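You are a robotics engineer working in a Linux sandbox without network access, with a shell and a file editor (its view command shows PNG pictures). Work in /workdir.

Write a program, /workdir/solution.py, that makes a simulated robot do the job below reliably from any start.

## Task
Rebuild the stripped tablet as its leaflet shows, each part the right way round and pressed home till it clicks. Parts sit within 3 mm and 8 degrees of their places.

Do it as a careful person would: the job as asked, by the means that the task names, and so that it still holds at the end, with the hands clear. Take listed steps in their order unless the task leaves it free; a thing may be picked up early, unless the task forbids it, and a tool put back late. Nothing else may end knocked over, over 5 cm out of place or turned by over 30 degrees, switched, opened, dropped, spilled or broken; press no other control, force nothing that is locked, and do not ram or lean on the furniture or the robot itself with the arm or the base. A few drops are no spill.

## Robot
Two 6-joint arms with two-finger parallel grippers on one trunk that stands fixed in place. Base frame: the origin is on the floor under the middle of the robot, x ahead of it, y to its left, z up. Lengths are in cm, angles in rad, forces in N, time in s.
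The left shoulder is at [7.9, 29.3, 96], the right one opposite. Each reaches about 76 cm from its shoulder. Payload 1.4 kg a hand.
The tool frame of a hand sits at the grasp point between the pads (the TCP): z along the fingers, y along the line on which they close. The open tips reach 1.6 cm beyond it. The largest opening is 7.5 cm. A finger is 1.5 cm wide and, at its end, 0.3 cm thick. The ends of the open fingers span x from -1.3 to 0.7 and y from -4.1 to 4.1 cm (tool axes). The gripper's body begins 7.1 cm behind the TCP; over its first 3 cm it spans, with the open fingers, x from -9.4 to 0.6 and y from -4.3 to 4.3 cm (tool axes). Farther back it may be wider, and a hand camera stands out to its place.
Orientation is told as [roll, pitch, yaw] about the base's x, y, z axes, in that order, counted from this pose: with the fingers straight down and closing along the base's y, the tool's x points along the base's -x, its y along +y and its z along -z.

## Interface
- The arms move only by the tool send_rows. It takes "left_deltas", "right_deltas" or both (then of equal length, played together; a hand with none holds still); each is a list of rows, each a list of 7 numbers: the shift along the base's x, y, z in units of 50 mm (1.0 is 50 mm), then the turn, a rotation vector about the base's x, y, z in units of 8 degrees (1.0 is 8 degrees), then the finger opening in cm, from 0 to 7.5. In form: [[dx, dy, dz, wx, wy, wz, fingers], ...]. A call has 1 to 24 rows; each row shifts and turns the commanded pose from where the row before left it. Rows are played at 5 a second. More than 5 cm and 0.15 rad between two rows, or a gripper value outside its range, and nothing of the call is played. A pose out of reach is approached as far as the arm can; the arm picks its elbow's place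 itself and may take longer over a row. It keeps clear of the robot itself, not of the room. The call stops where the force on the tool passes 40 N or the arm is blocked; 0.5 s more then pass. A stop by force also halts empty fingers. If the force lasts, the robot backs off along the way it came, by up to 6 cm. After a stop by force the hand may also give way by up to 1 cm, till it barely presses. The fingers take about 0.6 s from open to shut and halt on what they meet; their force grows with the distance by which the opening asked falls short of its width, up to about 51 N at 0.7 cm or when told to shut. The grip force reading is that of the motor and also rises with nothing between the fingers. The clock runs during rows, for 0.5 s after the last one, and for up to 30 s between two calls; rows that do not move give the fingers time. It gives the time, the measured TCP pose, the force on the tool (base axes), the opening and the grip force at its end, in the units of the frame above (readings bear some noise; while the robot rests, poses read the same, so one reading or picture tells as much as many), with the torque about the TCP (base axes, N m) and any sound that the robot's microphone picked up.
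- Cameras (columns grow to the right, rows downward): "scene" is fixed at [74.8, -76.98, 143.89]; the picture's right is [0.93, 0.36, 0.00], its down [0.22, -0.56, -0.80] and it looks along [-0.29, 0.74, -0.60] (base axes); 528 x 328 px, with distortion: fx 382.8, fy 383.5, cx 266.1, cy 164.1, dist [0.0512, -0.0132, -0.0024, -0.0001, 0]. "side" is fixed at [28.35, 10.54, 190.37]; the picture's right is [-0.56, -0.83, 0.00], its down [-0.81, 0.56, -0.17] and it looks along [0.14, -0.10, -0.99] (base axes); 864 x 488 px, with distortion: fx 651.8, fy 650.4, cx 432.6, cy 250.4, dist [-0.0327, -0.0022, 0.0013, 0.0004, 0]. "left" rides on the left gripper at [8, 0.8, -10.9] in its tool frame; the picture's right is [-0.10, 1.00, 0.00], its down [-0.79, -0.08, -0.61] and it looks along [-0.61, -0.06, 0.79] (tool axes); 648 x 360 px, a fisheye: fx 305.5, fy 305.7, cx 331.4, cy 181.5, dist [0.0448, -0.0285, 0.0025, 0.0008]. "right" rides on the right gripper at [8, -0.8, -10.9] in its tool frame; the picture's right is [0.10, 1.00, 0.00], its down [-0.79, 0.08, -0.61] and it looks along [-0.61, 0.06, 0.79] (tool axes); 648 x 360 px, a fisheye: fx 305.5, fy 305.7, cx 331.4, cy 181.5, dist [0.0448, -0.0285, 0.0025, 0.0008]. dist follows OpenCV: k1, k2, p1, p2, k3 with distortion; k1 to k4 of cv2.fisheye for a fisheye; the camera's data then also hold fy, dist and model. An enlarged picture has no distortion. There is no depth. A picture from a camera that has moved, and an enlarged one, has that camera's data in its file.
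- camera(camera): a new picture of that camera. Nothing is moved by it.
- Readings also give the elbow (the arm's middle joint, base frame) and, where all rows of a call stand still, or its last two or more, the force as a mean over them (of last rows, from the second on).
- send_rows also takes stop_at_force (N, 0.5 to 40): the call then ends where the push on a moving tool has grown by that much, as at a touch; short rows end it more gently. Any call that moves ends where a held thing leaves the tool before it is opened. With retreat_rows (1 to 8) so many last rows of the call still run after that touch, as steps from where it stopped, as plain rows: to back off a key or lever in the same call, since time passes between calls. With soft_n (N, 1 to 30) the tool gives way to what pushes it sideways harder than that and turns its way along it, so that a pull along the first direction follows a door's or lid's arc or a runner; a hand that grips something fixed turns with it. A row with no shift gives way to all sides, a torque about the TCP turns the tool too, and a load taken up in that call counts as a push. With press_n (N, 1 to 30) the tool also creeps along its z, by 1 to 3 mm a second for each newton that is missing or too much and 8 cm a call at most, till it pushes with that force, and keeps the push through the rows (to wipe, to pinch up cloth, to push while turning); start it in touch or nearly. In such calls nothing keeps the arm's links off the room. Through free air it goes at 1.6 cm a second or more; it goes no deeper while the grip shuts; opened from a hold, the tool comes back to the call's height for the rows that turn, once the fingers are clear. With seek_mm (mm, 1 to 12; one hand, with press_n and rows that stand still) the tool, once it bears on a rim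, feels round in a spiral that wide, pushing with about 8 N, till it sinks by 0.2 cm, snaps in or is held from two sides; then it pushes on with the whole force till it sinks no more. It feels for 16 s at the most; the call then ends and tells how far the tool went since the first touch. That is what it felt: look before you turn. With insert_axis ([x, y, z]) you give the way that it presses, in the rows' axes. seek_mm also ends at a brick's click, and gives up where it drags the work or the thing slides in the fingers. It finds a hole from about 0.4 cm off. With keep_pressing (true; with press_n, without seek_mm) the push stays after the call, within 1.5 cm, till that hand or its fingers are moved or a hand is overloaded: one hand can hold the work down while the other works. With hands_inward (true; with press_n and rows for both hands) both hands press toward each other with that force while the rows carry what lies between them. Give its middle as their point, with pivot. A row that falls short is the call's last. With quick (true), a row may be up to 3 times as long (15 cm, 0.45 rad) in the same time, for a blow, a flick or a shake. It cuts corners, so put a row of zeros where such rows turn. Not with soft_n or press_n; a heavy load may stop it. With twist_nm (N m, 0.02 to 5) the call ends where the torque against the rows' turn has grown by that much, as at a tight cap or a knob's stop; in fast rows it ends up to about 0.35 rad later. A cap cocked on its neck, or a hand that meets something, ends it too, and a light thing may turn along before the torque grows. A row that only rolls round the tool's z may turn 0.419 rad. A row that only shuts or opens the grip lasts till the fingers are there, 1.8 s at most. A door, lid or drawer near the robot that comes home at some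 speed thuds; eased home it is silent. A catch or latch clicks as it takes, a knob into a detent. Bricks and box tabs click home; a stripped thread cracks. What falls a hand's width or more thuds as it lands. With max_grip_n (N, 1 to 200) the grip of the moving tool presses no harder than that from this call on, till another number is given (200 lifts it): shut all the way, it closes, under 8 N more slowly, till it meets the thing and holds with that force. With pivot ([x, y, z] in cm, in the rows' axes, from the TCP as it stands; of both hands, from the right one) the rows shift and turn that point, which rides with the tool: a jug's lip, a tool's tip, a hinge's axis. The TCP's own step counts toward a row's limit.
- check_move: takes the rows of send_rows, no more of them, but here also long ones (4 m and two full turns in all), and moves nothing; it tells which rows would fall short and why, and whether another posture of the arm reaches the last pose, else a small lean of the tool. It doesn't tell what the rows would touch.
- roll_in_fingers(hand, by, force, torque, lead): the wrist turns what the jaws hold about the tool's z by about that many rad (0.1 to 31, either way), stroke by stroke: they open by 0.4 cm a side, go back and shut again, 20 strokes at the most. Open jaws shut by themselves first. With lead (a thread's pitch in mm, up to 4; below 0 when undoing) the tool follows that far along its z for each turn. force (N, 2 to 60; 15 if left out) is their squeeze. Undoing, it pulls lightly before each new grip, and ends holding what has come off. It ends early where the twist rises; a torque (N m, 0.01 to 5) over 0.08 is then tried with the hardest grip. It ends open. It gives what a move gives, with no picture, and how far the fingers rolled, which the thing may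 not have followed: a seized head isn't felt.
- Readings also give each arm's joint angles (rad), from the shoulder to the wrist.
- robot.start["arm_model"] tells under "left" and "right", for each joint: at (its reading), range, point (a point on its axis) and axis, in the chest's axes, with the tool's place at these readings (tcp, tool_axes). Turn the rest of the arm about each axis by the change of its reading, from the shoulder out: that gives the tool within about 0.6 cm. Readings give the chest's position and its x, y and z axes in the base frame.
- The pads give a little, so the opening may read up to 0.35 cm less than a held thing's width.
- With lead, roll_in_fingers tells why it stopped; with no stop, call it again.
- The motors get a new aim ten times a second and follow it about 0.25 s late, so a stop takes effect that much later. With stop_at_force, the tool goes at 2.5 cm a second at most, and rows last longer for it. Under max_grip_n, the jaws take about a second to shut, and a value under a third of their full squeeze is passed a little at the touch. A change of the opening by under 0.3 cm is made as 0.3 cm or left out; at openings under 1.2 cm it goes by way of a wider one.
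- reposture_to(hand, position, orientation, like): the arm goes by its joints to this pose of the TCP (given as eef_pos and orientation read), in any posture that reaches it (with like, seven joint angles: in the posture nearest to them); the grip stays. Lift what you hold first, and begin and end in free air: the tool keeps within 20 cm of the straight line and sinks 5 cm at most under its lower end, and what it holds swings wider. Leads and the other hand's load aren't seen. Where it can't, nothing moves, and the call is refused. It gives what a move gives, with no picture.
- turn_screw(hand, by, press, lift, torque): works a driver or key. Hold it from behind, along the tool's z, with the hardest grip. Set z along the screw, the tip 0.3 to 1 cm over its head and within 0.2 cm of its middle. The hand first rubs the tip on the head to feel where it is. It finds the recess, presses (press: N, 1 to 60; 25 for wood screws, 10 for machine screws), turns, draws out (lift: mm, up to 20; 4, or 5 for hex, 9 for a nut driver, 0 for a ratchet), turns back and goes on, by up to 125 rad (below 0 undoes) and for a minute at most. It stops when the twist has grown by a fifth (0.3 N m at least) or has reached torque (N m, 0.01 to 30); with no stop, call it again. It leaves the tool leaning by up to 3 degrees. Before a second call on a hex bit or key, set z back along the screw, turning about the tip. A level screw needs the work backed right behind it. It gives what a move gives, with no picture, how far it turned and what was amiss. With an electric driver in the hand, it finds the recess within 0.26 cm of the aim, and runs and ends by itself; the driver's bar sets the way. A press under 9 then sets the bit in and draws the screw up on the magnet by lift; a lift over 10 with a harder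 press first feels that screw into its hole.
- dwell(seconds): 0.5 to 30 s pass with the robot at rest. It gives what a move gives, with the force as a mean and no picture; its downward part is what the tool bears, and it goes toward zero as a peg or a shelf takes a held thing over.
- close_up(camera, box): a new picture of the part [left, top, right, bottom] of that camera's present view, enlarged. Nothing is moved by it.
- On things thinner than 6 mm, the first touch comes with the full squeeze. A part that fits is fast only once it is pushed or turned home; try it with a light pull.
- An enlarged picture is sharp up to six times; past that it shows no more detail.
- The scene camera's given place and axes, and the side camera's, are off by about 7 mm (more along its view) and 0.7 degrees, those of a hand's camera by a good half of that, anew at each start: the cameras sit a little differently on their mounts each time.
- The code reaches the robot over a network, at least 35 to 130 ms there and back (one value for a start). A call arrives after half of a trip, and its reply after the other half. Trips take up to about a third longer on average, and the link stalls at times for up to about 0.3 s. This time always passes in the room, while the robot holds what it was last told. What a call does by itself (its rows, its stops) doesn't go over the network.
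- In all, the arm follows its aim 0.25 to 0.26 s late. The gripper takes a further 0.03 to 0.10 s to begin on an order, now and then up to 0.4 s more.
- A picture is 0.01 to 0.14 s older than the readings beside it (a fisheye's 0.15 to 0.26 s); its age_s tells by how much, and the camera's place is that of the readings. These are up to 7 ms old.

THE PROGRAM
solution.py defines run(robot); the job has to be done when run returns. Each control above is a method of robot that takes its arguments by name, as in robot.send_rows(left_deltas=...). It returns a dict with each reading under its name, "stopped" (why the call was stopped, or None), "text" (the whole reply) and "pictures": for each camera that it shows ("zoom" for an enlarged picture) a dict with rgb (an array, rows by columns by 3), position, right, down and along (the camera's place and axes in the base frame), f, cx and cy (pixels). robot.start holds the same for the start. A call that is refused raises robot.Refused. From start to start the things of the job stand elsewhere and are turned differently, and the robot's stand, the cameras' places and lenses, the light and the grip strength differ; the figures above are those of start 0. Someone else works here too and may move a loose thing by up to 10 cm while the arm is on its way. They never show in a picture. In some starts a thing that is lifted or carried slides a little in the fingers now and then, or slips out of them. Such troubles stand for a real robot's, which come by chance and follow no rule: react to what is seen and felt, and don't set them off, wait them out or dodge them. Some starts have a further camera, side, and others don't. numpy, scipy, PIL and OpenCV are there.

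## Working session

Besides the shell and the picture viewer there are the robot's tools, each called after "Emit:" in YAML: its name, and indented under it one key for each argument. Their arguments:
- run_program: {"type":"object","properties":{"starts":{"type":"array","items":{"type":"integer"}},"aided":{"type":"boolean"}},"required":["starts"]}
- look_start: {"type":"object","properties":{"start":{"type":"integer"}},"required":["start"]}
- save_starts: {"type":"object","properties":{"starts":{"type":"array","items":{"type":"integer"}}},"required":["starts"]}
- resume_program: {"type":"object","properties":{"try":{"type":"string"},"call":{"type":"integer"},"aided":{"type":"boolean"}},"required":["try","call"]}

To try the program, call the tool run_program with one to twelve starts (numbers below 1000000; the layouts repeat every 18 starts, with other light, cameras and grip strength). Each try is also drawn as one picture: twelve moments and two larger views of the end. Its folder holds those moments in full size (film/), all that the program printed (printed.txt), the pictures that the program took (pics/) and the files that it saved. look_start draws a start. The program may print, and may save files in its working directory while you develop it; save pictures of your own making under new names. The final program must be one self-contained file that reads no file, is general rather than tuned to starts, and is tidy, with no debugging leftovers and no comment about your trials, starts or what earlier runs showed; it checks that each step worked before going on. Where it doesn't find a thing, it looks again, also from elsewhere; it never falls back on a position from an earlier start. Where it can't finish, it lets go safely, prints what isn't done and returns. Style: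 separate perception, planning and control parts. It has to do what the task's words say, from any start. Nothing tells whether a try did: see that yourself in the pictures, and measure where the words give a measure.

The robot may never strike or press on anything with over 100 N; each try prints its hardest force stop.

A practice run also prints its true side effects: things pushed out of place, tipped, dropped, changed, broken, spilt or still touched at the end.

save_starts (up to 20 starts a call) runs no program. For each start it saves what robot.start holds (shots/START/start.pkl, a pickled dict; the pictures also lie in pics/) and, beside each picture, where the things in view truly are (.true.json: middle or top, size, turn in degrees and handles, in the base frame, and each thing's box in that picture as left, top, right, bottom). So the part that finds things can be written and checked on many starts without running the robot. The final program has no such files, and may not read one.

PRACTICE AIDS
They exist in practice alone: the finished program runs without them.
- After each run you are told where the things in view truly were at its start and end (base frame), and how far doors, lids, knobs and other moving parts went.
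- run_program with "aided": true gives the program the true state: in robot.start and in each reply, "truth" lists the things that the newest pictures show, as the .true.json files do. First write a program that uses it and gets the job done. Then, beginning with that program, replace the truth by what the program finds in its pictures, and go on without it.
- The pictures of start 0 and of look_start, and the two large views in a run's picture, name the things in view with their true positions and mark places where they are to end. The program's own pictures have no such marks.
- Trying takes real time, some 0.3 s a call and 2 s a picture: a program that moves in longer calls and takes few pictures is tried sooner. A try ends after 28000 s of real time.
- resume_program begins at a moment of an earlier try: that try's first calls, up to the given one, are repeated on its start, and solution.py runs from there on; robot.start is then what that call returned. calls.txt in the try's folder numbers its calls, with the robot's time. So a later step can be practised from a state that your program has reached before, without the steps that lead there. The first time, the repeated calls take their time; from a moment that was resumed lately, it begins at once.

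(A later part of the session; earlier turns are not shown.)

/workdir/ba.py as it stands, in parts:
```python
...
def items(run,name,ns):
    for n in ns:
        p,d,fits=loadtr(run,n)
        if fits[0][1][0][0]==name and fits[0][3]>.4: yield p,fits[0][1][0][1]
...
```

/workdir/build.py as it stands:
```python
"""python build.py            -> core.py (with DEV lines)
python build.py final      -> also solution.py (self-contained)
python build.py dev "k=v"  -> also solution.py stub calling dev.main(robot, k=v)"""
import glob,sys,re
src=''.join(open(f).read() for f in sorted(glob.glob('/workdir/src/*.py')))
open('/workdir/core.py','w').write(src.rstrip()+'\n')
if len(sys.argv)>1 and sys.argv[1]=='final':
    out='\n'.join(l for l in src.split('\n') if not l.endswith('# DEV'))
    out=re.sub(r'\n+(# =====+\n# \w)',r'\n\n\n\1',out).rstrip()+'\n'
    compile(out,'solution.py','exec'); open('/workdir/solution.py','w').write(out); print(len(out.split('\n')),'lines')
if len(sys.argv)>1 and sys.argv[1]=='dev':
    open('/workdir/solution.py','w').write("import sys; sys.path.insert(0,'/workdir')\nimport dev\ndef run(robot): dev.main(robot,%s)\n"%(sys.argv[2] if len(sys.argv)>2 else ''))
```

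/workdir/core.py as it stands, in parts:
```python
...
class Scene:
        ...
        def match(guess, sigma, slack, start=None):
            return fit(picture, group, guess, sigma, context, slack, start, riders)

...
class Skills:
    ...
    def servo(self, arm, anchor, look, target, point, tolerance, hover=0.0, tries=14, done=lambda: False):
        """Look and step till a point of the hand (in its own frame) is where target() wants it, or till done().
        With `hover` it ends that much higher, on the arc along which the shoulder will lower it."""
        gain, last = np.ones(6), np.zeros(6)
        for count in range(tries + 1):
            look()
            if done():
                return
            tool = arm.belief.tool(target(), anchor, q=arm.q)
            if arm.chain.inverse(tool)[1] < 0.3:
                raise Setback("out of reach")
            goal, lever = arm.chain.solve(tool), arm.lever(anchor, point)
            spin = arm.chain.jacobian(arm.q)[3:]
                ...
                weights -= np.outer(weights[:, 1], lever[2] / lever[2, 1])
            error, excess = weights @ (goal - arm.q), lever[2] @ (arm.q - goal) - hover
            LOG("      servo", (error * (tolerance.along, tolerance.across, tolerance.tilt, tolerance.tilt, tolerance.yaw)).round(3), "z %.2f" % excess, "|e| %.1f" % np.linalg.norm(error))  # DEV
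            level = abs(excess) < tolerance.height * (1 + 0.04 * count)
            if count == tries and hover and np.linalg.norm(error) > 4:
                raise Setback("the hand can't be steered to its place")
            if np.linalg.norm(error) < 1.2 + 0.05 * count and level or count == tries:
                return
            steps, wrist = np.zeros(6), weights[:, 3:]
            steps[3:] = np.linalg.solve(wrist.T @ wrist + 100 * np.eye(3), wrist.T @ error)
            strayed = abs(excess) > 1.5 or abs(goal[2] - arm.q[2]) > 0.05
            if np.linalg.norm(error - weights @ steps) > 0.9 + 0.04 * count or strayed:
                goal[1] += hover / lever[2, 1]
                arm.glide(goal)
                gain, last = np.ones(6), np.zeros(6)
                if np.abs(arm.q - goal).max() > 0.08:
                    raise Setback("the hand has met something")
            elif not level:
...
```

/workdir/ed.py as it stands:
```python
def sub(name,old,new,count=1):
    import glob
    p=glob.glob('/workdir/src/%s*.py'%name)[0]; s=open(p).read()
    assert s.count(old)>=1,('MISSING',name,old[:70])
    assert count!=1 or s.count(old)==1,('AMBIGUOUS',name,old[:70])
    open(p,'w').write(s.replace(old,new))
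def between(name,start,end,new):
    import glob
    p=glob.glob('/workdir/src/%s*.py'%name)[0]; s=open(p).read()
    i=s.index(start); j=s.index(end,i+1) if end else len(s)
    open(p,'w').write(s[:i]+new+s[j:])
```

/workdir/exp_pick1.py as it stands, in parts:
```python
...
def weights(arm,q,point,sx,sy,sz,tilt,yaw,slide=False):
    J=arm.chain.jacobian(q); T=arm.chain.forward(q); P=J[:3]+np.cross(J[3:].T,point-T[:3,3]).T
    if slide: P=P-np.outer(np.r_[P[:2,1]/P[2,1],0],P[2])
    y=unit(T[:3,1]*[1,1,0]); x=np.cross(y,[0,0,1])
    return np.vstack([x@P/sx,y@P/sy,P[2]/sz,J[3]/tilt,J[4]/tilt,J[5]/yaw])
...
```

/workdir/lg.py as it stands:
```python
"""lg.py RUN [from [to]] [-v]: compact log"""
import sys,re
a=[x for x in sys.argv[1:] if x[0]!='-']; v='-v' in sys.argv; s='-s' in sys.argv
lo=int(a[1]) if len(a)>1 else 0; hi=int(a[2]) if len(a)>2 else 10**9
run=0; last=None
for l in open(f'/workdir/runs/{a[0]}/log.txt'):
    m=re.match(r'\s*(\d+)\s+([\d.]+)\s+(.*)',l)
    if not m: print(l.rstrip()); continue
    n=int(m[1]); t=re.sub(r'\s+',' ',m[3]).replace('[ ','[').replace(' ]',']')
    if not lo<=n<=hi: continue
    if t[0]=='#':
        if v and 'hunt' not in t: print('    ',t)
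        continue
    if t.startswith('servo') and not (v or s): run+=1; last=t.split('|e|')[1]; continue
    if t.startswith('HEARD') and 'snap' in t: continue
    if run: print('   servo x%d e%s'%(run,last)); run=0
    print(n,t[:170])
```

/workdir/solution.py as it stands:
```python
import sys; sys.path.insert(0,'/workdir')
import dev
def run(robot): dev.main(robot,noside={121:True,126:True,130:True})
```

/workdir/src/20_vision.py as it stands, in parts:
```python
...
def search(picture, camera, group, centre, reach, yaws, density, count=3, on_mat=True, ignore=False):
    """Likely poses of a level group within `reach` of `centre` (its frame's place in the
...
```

```bash
cd /workdir && cat > t69.py <<'E'
import re,glob,sys,collections
H=collections.Counter()
for f in sorted(glob.glob('runs/03[468]*/log.txt')+glob.glob('runs/041*/log.txt')):
    seq=[];part=''
    for l in open(f):
        m=re.match(r'\s*(\d+)\s+[\d.]+\s+(.*)',l)
        if not m: continue
        t=m[2]
        if '== ' in t: part=t.split('== ')[1].split(' pics')[0]
        s=re.search(r'servo \[(.*)\] z (\S+) \|e\| (\S+)',t)
        if s: seq.append((int(m[1]),float(s[2]),float(s[3]))); 
        elif re.match(r'landed|closed|pushed|SETBACK|route|went|lies|DONE',t) and seq:
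            H[len(seq)]+=1
            if len(seq)>=11: print(f[5:-8],part,seq[0][0],'e',' '.join('%.1f'%e for _,_,e in seq),'| z',' '.join('%.1f'%z for _,z,_ in seq[::3]),'|',t[:40])
            seq=[]
print(sorted(H.items()))
E
python t69.py | cut -c1-230
```

```text
034_start46 fit small can 262 e 4.4 5.9 4.2 2.6 5.7 8.0 6.0 12.5 3.7 0.4 1.8 7.2 13.8 3.3 1.9 | z 0.4 0.3 -0.6 0.3 -0.2 | landed [-0.087  0.051 -0.016 -0.012 -0.0
034_start46 fit cover 1140 e 8.7 8.9 2.7 2.7 2.7 2.6 2.6 2.5 2.5 2.5 2.4 2.4 2.3 2.2 2.2 4.4 4.5 4.5 4.6 4.6 4.6 | z -0.6 -0.2 -0.2 -0.2 -0.2 1.6 1.7 | SETBACK the fingers missed the cover
034_start48 fit socket board 221 e 3.9 5.5 0.5 0.5 0.8 8.8 3.3 3.1 2.2 0.4 0.8 | z 0.4 0.3 0.1 -0.5 | landed [ 0.016  0.002 -0.006  0.014  0.0
034_start57 fit main board 191 e 6.3 9.0 8.9 7.3 6.7 6.6 5.6 5.6 10.9 16.2 10.3 5.5 7.1 9.9 4.2 | z 0.3 -0.5 -0.3 -0.7 -0.8 | SETBACK the hand can't be steered to its
034_start57 fit battery 1155 e 8.0 6.8 6.6 6.2 6.0 4.7 2.0 2.0 1.7 1.8 0.3 | z -0.3 -0.2 -0.2 -0.2 | landed [ 0.015  0.154 -0.054 -0.005 -0.0
034_start57 fit battery 1291 e 5.9 3.9 5.0 5.7 5.6 5.7 5.7 3.3 3.3 2.0 1.0 | z -0.2 -0.3 -0.2 -0.2 | landed [-0.022 -0.104  0.108 -0.002 -0.0
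034_start67 fit antenna 943 e 7.6 0.7 0.3 1.9 2.3 2.6 2.6 3.1 2.6 1.9 1.7 | z -0.2 -0.1 -0.3 -0.3 | landed [-0.012  0.022  0.219 -0.01   0. 
034_start74 fit heat sink 511 e 6.0 1.2 1.5 4.0 3.8 0.9 0.5 1.6 1.0 2.2 1.5 1.0 2.3 2.1 0.7 | z 0.1 -0.2 -0.4 -0.5 -0.0 | landed [-0.035  0.045  0.13  -0.004  0.0
034_start74 fit cover 1451 e 7.0 6.7 4.5 3.4 3.3 2.8 2.7 2.0 2.0 2.1 1.1 | z -0.6 0.2 0.2 0.2 | landed [-0.037 -0.014  0.014 -0.002  0.0
034_start80 fit headphone socket 707 e 5.3 7.6 1.7 1.0 0.8 4.1 3.2 2.3 2.4 2.0 1.5 | z 0.3 0.5 0.1 0.1 | landed [-0.133 -0.052  0.277  0.013 -0.0
036_start107 fit main board 148 e 6.1 5.8 4.6 5.0 1.7 1.9 7.7 7.5 1.5 1.5 1.4 | z 0.5 0.3 -0.7 -0.3 | landed [-0.015 -0.042 -0.074  0.003 -0.0
036_start107 fit antenna 838 e 9.6 9.3 9.2 9.0 6.7 5.9 2.3 1.2 4.1 6.7 6.8 7.1 0.6 | z -0.5 -0.2 0.1 -0.3 -0.1 | landed [-0.006 -0.015 -0.12  -0.015 -0.0
036_start85 clear battery [57.526 -2.642 74.815] 123 e 4.0 3.1 0.7 1.4 0.8 1.7 0.4 0.3 1.8 1.3 0.8 | z -0.9 -0.3 0.4 -0.2 | closed w 5.53 tips at [-0.018 -3.585  0.
036_start85 fit main board 270 e 9.7 11.0 6.1 8.9 6.4 13.1 15.1 7.3 4.2 5.7 5.6 6.5 11.3 7.5 0.8 | z 0.3 0.2 0.1 -0.1 0.1 | landed [ 0.027  0.03   0.203  0.003 -0.0
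036_start85 fit large can 416 e 2.6 0.8 7.5 7.3 1.8 1.7 1.6 4.6 2.7 1.4 7.3 | z 0.9 -0.3 -0.1 -0.4 | SETBACK the hand has met something
036_start85 fit large can 505 e 5.4 4.0 2.5 4.5 2.4 5.5 5.6 3.6 1.8 6.0 5.9 3.2 1.5 4.5 0.4 | z 0.0 -0.2 0.1 0.0 -0.6 | landed [ 0.012 -0.044  0.032  0.017 -0.0
036_start87 fit battery 1142 e 0.9 0.6 0.6 0.6 0.6 0.6 0.6 0.6 0.6 0.6 0.6 | z -0.4 -0.5 -0.4 -0.3 | landed [ 0.096  0.13   0.043 -0.004 -0.0
036_start93 fit main board 203 e 9.6 6.4 6.3 1.8 1.0 0.8 0.7 1.1 2.0 2.2 4.3 1.2 | z -0.1 0.3 -0.6 -0.3 | landed [-0.012 -0.019 -0.035 -0.01  -0.0
036_start94 fit antenna 921 e 5.1 5.0 7.0 1.7 3.1 1.6 2.3 1.9 1.7 1.3 4.3 1.7 | z 0.4 0.2 0.3 -0.6 | landed [-0.022 -0.049  0.087  0.006  0. 
036_start94 fit cover 1277 e 1.8 1.8 1.7 1.6 1.6 1.5 1.4 1.4 1.3 1.3 1.3 1.3 1.3 | z 0.6 0.3 0.3 0.3 0.3 | landed [-1.089 -0.033  1.156 -0.03   0.0
038_start108 fit antenna 974 e 6.3 6.0 1.5 1.5 4.0 0.4 6.8 13.8 13.7 12.0 2.8 1.1 | z 0.2 -0.1 -0.3 -0.0 | landed [-0.052 -0.039  0.261  0.006 -0. 
038_start110 fit main board 477 e 8.0 8.5 1.0 0.8 2.0 10.2 9.7 4.1 5.1 5.0 2.3 1.1 | z 1.2 0.7 0.2 -0.1 | landed [-0.17  -0.328 -0.044 -0.03  -0.0
038_start110 fit antenna 1418 e 3.7 2.1 5.5 3.6 2.9 1.7 0.3 1.2 1.5 2.5 1.7 | z 0.1 0.2 0.3 -0.1 | landed [ 0.028 -0.07  -0.001 -0.009 -0.0
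038_start113 fit battery 898 e 7.7 1.9 4.1 2.8 2.6 1.6 3.1 1.6 2.3 2.2 3.0 1.7 | z 0.1 0.1 0.1 0.1 | landed [-0.03  -0.017  0.068 -0.005  0.0
038_start116 fit modem 503 e 17.0 23.1 24.9 30.0 32.0 31.2 27.6 9.3 20.6 5.4 10.9 17.3 1.5 | z 0.5 0.3 -0.2 0.9 -0.1 | landed [-0.407  0.316  0.614  0.019  0.0
038_start116 fit modem 601 e 24.6 6.2 4.6 4.4 14.3 6.7 3.2 8.2 1.8 1.3 0.9 1.1 2.9 3.1 1.2 | z 1.2 0.3 1.0 -0.6 0.6 | landed [-0.131  0.128  0.264  0.016  0.0
038_start119 fit main board 226 e 4.5 4.7 6.8 2.3 3.7 6.8 2.9 1.6 2.1 3.5 7.4 4.8 1.7 | z 0.3 -0.2 0.1 -0.5 0.2 | landed [ 0.091  0.048  0.304  0.007  0.0
041_start126 fit socket board 292 e 9.8 6.2 6.2 3.5 3.2 4.3 2.2 4.1 4.1 3.1 1.0 | z -0.4 0.2 0.2 -0.2 | landed [ 0.02  -0.032  0.014 -0.006 -0.0
041_start126 fit headphone socket 1031 e 5.3 5.3 4.8 4.8 4.7 4.7 4.6 4.8 4.8 4.9 5.0 4.5 4.8 4.4 4.5 | z -0.2 -0.2 -0.2 -0.2 -0.2 | SETBACK the hand can't be steered to its
041_start126 fit headphone socket 1081 e 5.0 4.8 4.9 5.1 4.8 5.0 4.8 5.0 5.3 5.1 5.2 5.3 5.3 5.3 2.1 | z -0.2 -0.2 -0.2 -0.1 -0.1 | landed [ 0.115  0.206  0.312  0.02  -0.0
041_start128 fit main board 260 e 2.7 4.2 4.2 4.5 2.0 2.3 2.2 1.9 1.8 3.2 3.5 6.0 3.2 1.1 | z -0.0 -0.0 0.1 0.5 -0.2 | landed [ 0.004  0.083  0.008 -0.007  0.0
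041_start129 fit small can 502 e 5.0 1.8 6.9 1.7 4.5 9.2 9.5 4.1 4.6 5.6 5.7 0.8 | z 0.2 -0.2 -0.1 1.0 | landed [ 0.002 -0.042  0.026 -0.011  0. 
[(1, 281), (2, 911), (3, 811), (4, 517), (5, 288), (6, 138), (7, 90), (8, 42), (9, 34), (10, 13), (11, 12), (12, 6), (13, 4), (14, 1), (15, 8), (21, 1)]
```

```bash
cd /workdir && cat > e41.py <<'E'
from ed import *
sub('50','''        gain, last = np.ones(6), np.zeros(6)
        for count in range(tries + 1):''','''        gain, last, misses = np.ones(6), np.zeros(6), []
        for count in range(tries + 1):''')
sub('50','''            steps, wrist = np.zeros(6), weights[:, 3:]
''','''            misses.append(np.linalg.norm(error))
            if hover and len(misses) > 3 and min(misses[-4:]) > max(2.0, 0.75 * max(misses[-4:])):
                hover, excess, level, misses = hover + 0.3, excess - 0.3, False, []     # something may be in the way
            steps, wrist = np.zeros(6), weights[:, 3:]
''')
E
python e41.py; python build.py dev "noside={133:True,137:True,140:True}"; python lg.py 041_start128 58 200 -s | grep -v servo | cut -c1-150 | head -50;  python lg.py 041_start121 1179 1260 -s | grep -v servo | cut -c1-150 | head -30
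```

```text
58 oddity 0.000 [50.744 10.416 74.95]
58 found battery 0.87 [44.702 -16.29 74.242] yaw -90 tilt 0
58 CHECKPOINT 58 surveyed pics 36 real 606s cpu 99s
58 == clear battery [69.731 -0.332 74.653]
58 haul 24.0 against inf [-4.229 -1.539 0.]
58 slide battery right spot [-1.5 2.9 0.64] shift [-4.229 -1.539 0.] pitch 40
68 went [-4.348 -1.696 -0.343] hand turned [-0.004 0.003 0.003] lag [0.003 0.018 0.053 0.137 0.018 -0.017]
72 dragged to [66.075 -2.386 74.726] yaw 52 tilt 1
72 haul 4.8 against inf [-9.867 3.591 0.]
72 slide battery right spot [-1.5 2.9 0.64] shift [-9.867 3.591 0.] pitch 34
80 went [-10.413 2.751 -0.949] hand turned [-0.029 0.023 -0.017] lag [0.027 0.011 0.04 0.091 -0.015 -0.011]
81 went [-10.45 2.84 -0.911] hand turned [-0.027 0.022 -0.015] lag [0.028 0.008 0.026 0.076 -0.034 -0.016]
82 went [-10.738 3.222 -0.889] hand turned [-0.018 0.029 -0.001] lag [0.025 0.004 0.012 0.06 -0.038 -0.018]
87 JUMP [-1.333 0.969 0.613 -0.007 -0.012 0.004] doubt 0.27
89 JUMP [-1.332 0.975 0.608 -0.007 -0.012 0.004] doubt 0.27
90 SETBACK the battery is not where it was
94 oddity 0.366 [64.385 -5.399 74.95]
97 oddity 0.458 [61.125 -1.757 74.95]
97 found battery 0.77 [65.886 -2.36 74.734] yaw 50 tilt 2
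97 haul 4.6 against inf [-9.867 3.591 0.]
97 slide battery right spot [-1.5 2.9 0.64] shift [-9.867 3.591 0.] pitch 28
107 went [-10.624 3.129 -0.821] hand turned [-0.015 0.024 -0.005] lag [0.024 0.008 0.036 0.076 -0.046 0.029]
108 went [-10.624 3.15 -0.802] hand turned [-0.013 0.024 -0.007] lag [0.022 0.004 0.021 0.066 -0.045 0.019]
109 went [-10.63 3.191 -0.799] hand turned [-0.013 0.025 -0.007] lag [0.019 -0.001 0.008 0.055 -0.044 0.007]
114 SETBACK the battery is not where it was
117 JUMP [-2.57 -2.668 1.13 0.11 0.002 0.236] doubt 0.12
119 JUMP [-2.556 -2.631 1.132 0.109 0.002 0.239] doubt 0.12
125 oddity 0.493 [56.761 1.146 74.95]
128 oddity 0.501 [58.588 5.477 74.95]
128 found battery 0.79 [61.204 1.248 74.695] yaw 66 tilt 2
128 route left cost 2.6 + 1.8 pitch 28 at [0. 3.359 0.24] w 5.6 open 6.6 7.5 [-17.435 9.492 -0.35 0. 0. 1.308] tilt 0.00
141 closed w 5.52 tips at [-0. 3.44 0.223]
161 landed [-0.424 0.113 0.062 -0.003 0.008 -0.006] gap 0.03 drop 0.00
165 lies [-0.418 0.133 0. 0. 0. -0.006]
165 == clear battery [44.702 -16.29 74.242]
165 route right cost 0.0 + 0.2 pitch 10 at [-0. -0.4 0.24] w 5.6 open 6.6 7.5 [19.74 -13.981 -0.35 0. 0. 1.308] tilt 0.00
180 closed w 5.53 tips at [0.011 -0.214 0.348]
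199 landed [-0.234 -0.129 -0.033 0.003 0.015 -0.003] gap -0.09 drop 0.00
1179 DONE battery [0.003 0.015 0. 0. 0. -0.001] TRUE tablet battery [44.2, -0.6, 74.9] yaw -91.0 tilt 0 z [74.6, 75.2]
1179 CHECKPOINT 1179 == fit cover pics 369 real 2332s cpu 198s
1179 route left cost 0.8 + 0.2 pitch 20 at [0. 1.295 1.9] w 2.4 open 3.4 4.359999999999999 [-28.38 0.919 0.07 -0. -0. -1.718] tilt 0.00
1185 SETBACK the cover is not where it was
1188 oddity 0.069 [49.034 25.718 75.05]
1191 found cover 0.95 [64.94 36.295 74.098] yaw 92 tilt 0
1191 route left cost 1.9 + 0.2 pitch 28 at [-0. -0.886 1.9] w 2.4 open 3.4 4.359999999999999 [-28.38 0.919 0.07 -0. -0. -1.718] tilt 0.00
1208 closed w 2.38 tips at [0.006 -0.62 1.737]
1224 landed [0.346 0.03 0.233 0.019 -0.01 0.011] gap -0.04 drop 0.00
1228 lies [0.12 -0.028 0.046 -0.003 -0.003 0.008]
1228 route left cost 0.3 + 0.1 pitch 10 at [-0. -0.4 1.9] w 2.4 open 3.4 4.359999999999999 final tilt 0.00
1250 closed w 2.34 tips at [-0.006 -0.407 1.889]
1260 watch [0.084 0.101 5.851 0.007 0.004 0.004] 
```

```bash
cd /workdir && ls && cat solution.py && wc -l src/*
```

```text
__pycache__
a.out
alltrue.txt
am.py
an1.py
an10.py
an11.py
an2.py
an3.py
an4.py
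an5.py
an6.py
an7.py
an8.py
an9.py
b.out
ba.py
build.py
cal1.py
cal2.py
common.py
core.py
dev.py
devlib.py
e1.py
e10.py
e11.py
e12.py
e13.py
e14.py
e15.py
e16.py
e17.py
e18.py
e19.py
e2.py
e20.py
e21.py
e22.py
e23.py
e24.py
e25.py
e26.py
e27.py
e28.py
e29.py
e3.py
e30.py
e31.py
e32.py
e33.py
e34.py
e35.py
e36.py
e37.py
e38.py
e38b.py
e38c.py
e38d.py
e38e.py
e39.py
e4.py
e40.py
e41.py
e5.py
e6.py
e7.py
e8.py
e9.py
ed.py
endv.py
exp_near.py
exp_pick1.py
final_028.py
fz.out
geo.py
hb.out
hb.pkl
hb.py
hb2.py
hb3.py
hb4.py
hk_95.py
hk_drop.py
hk_kick.py
hk_opts.py
layouts.pkl
lg.py
mont.py
pics
plt.py
runs
shots
show.py
sm.py
solution.py
src
src_020
src_022
src_026
src_027
src_029
src_031
src_034
src_036
src_038
start0
sx.py
t1.py
t10.py
t11.py
t12.py
t13.py
t14.py
t15.py
t16.py
t17.py
t18.py
t19.py
t2.py
t20.py
t21.py
t22.py
t23.py
t24.py
t25.py
t26.py
t27.py
t28.py
t3.py
t30.py
t31.py
t32.py
t33.py
t34.py
t35.py
t36.py
t37.py
t38.py
t39.py
t4.py
t40.py
t41.py
t42.py
t43.py
t44.py
t45.py
t46.pkl
t46.py
t47.py
t48.py
t49.py
t5.py
t50.py
t51.py
t52.py
t53.py
t54.py
t55.py
t56.py
t57.py
t58.py
t59.py
t6.py
t60.py
t61.py
t62.py
t63.py
t64.py
t65.py
t66.py
t67.py
t68.pkl
t68.py
t69.py
t7.py
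t8.py
t9.py
v
vt.py
xlib.py
import sys; sys.path.insert(0,'/workdir')
import dev
def run(robot): dev.main(robot,noside={133:True,137:True,140:True})
   115 src/00_head.py
   284 src/10_catalogue.py
   510 src/20_vision.py
   318 src/25_scene.py
    87 src/30_kinematics.py
   349 src/35_planner.py
   237 src/40_arm.py
   473 src/50_skills.py
   435 src/60_job.py
  2808 total
```

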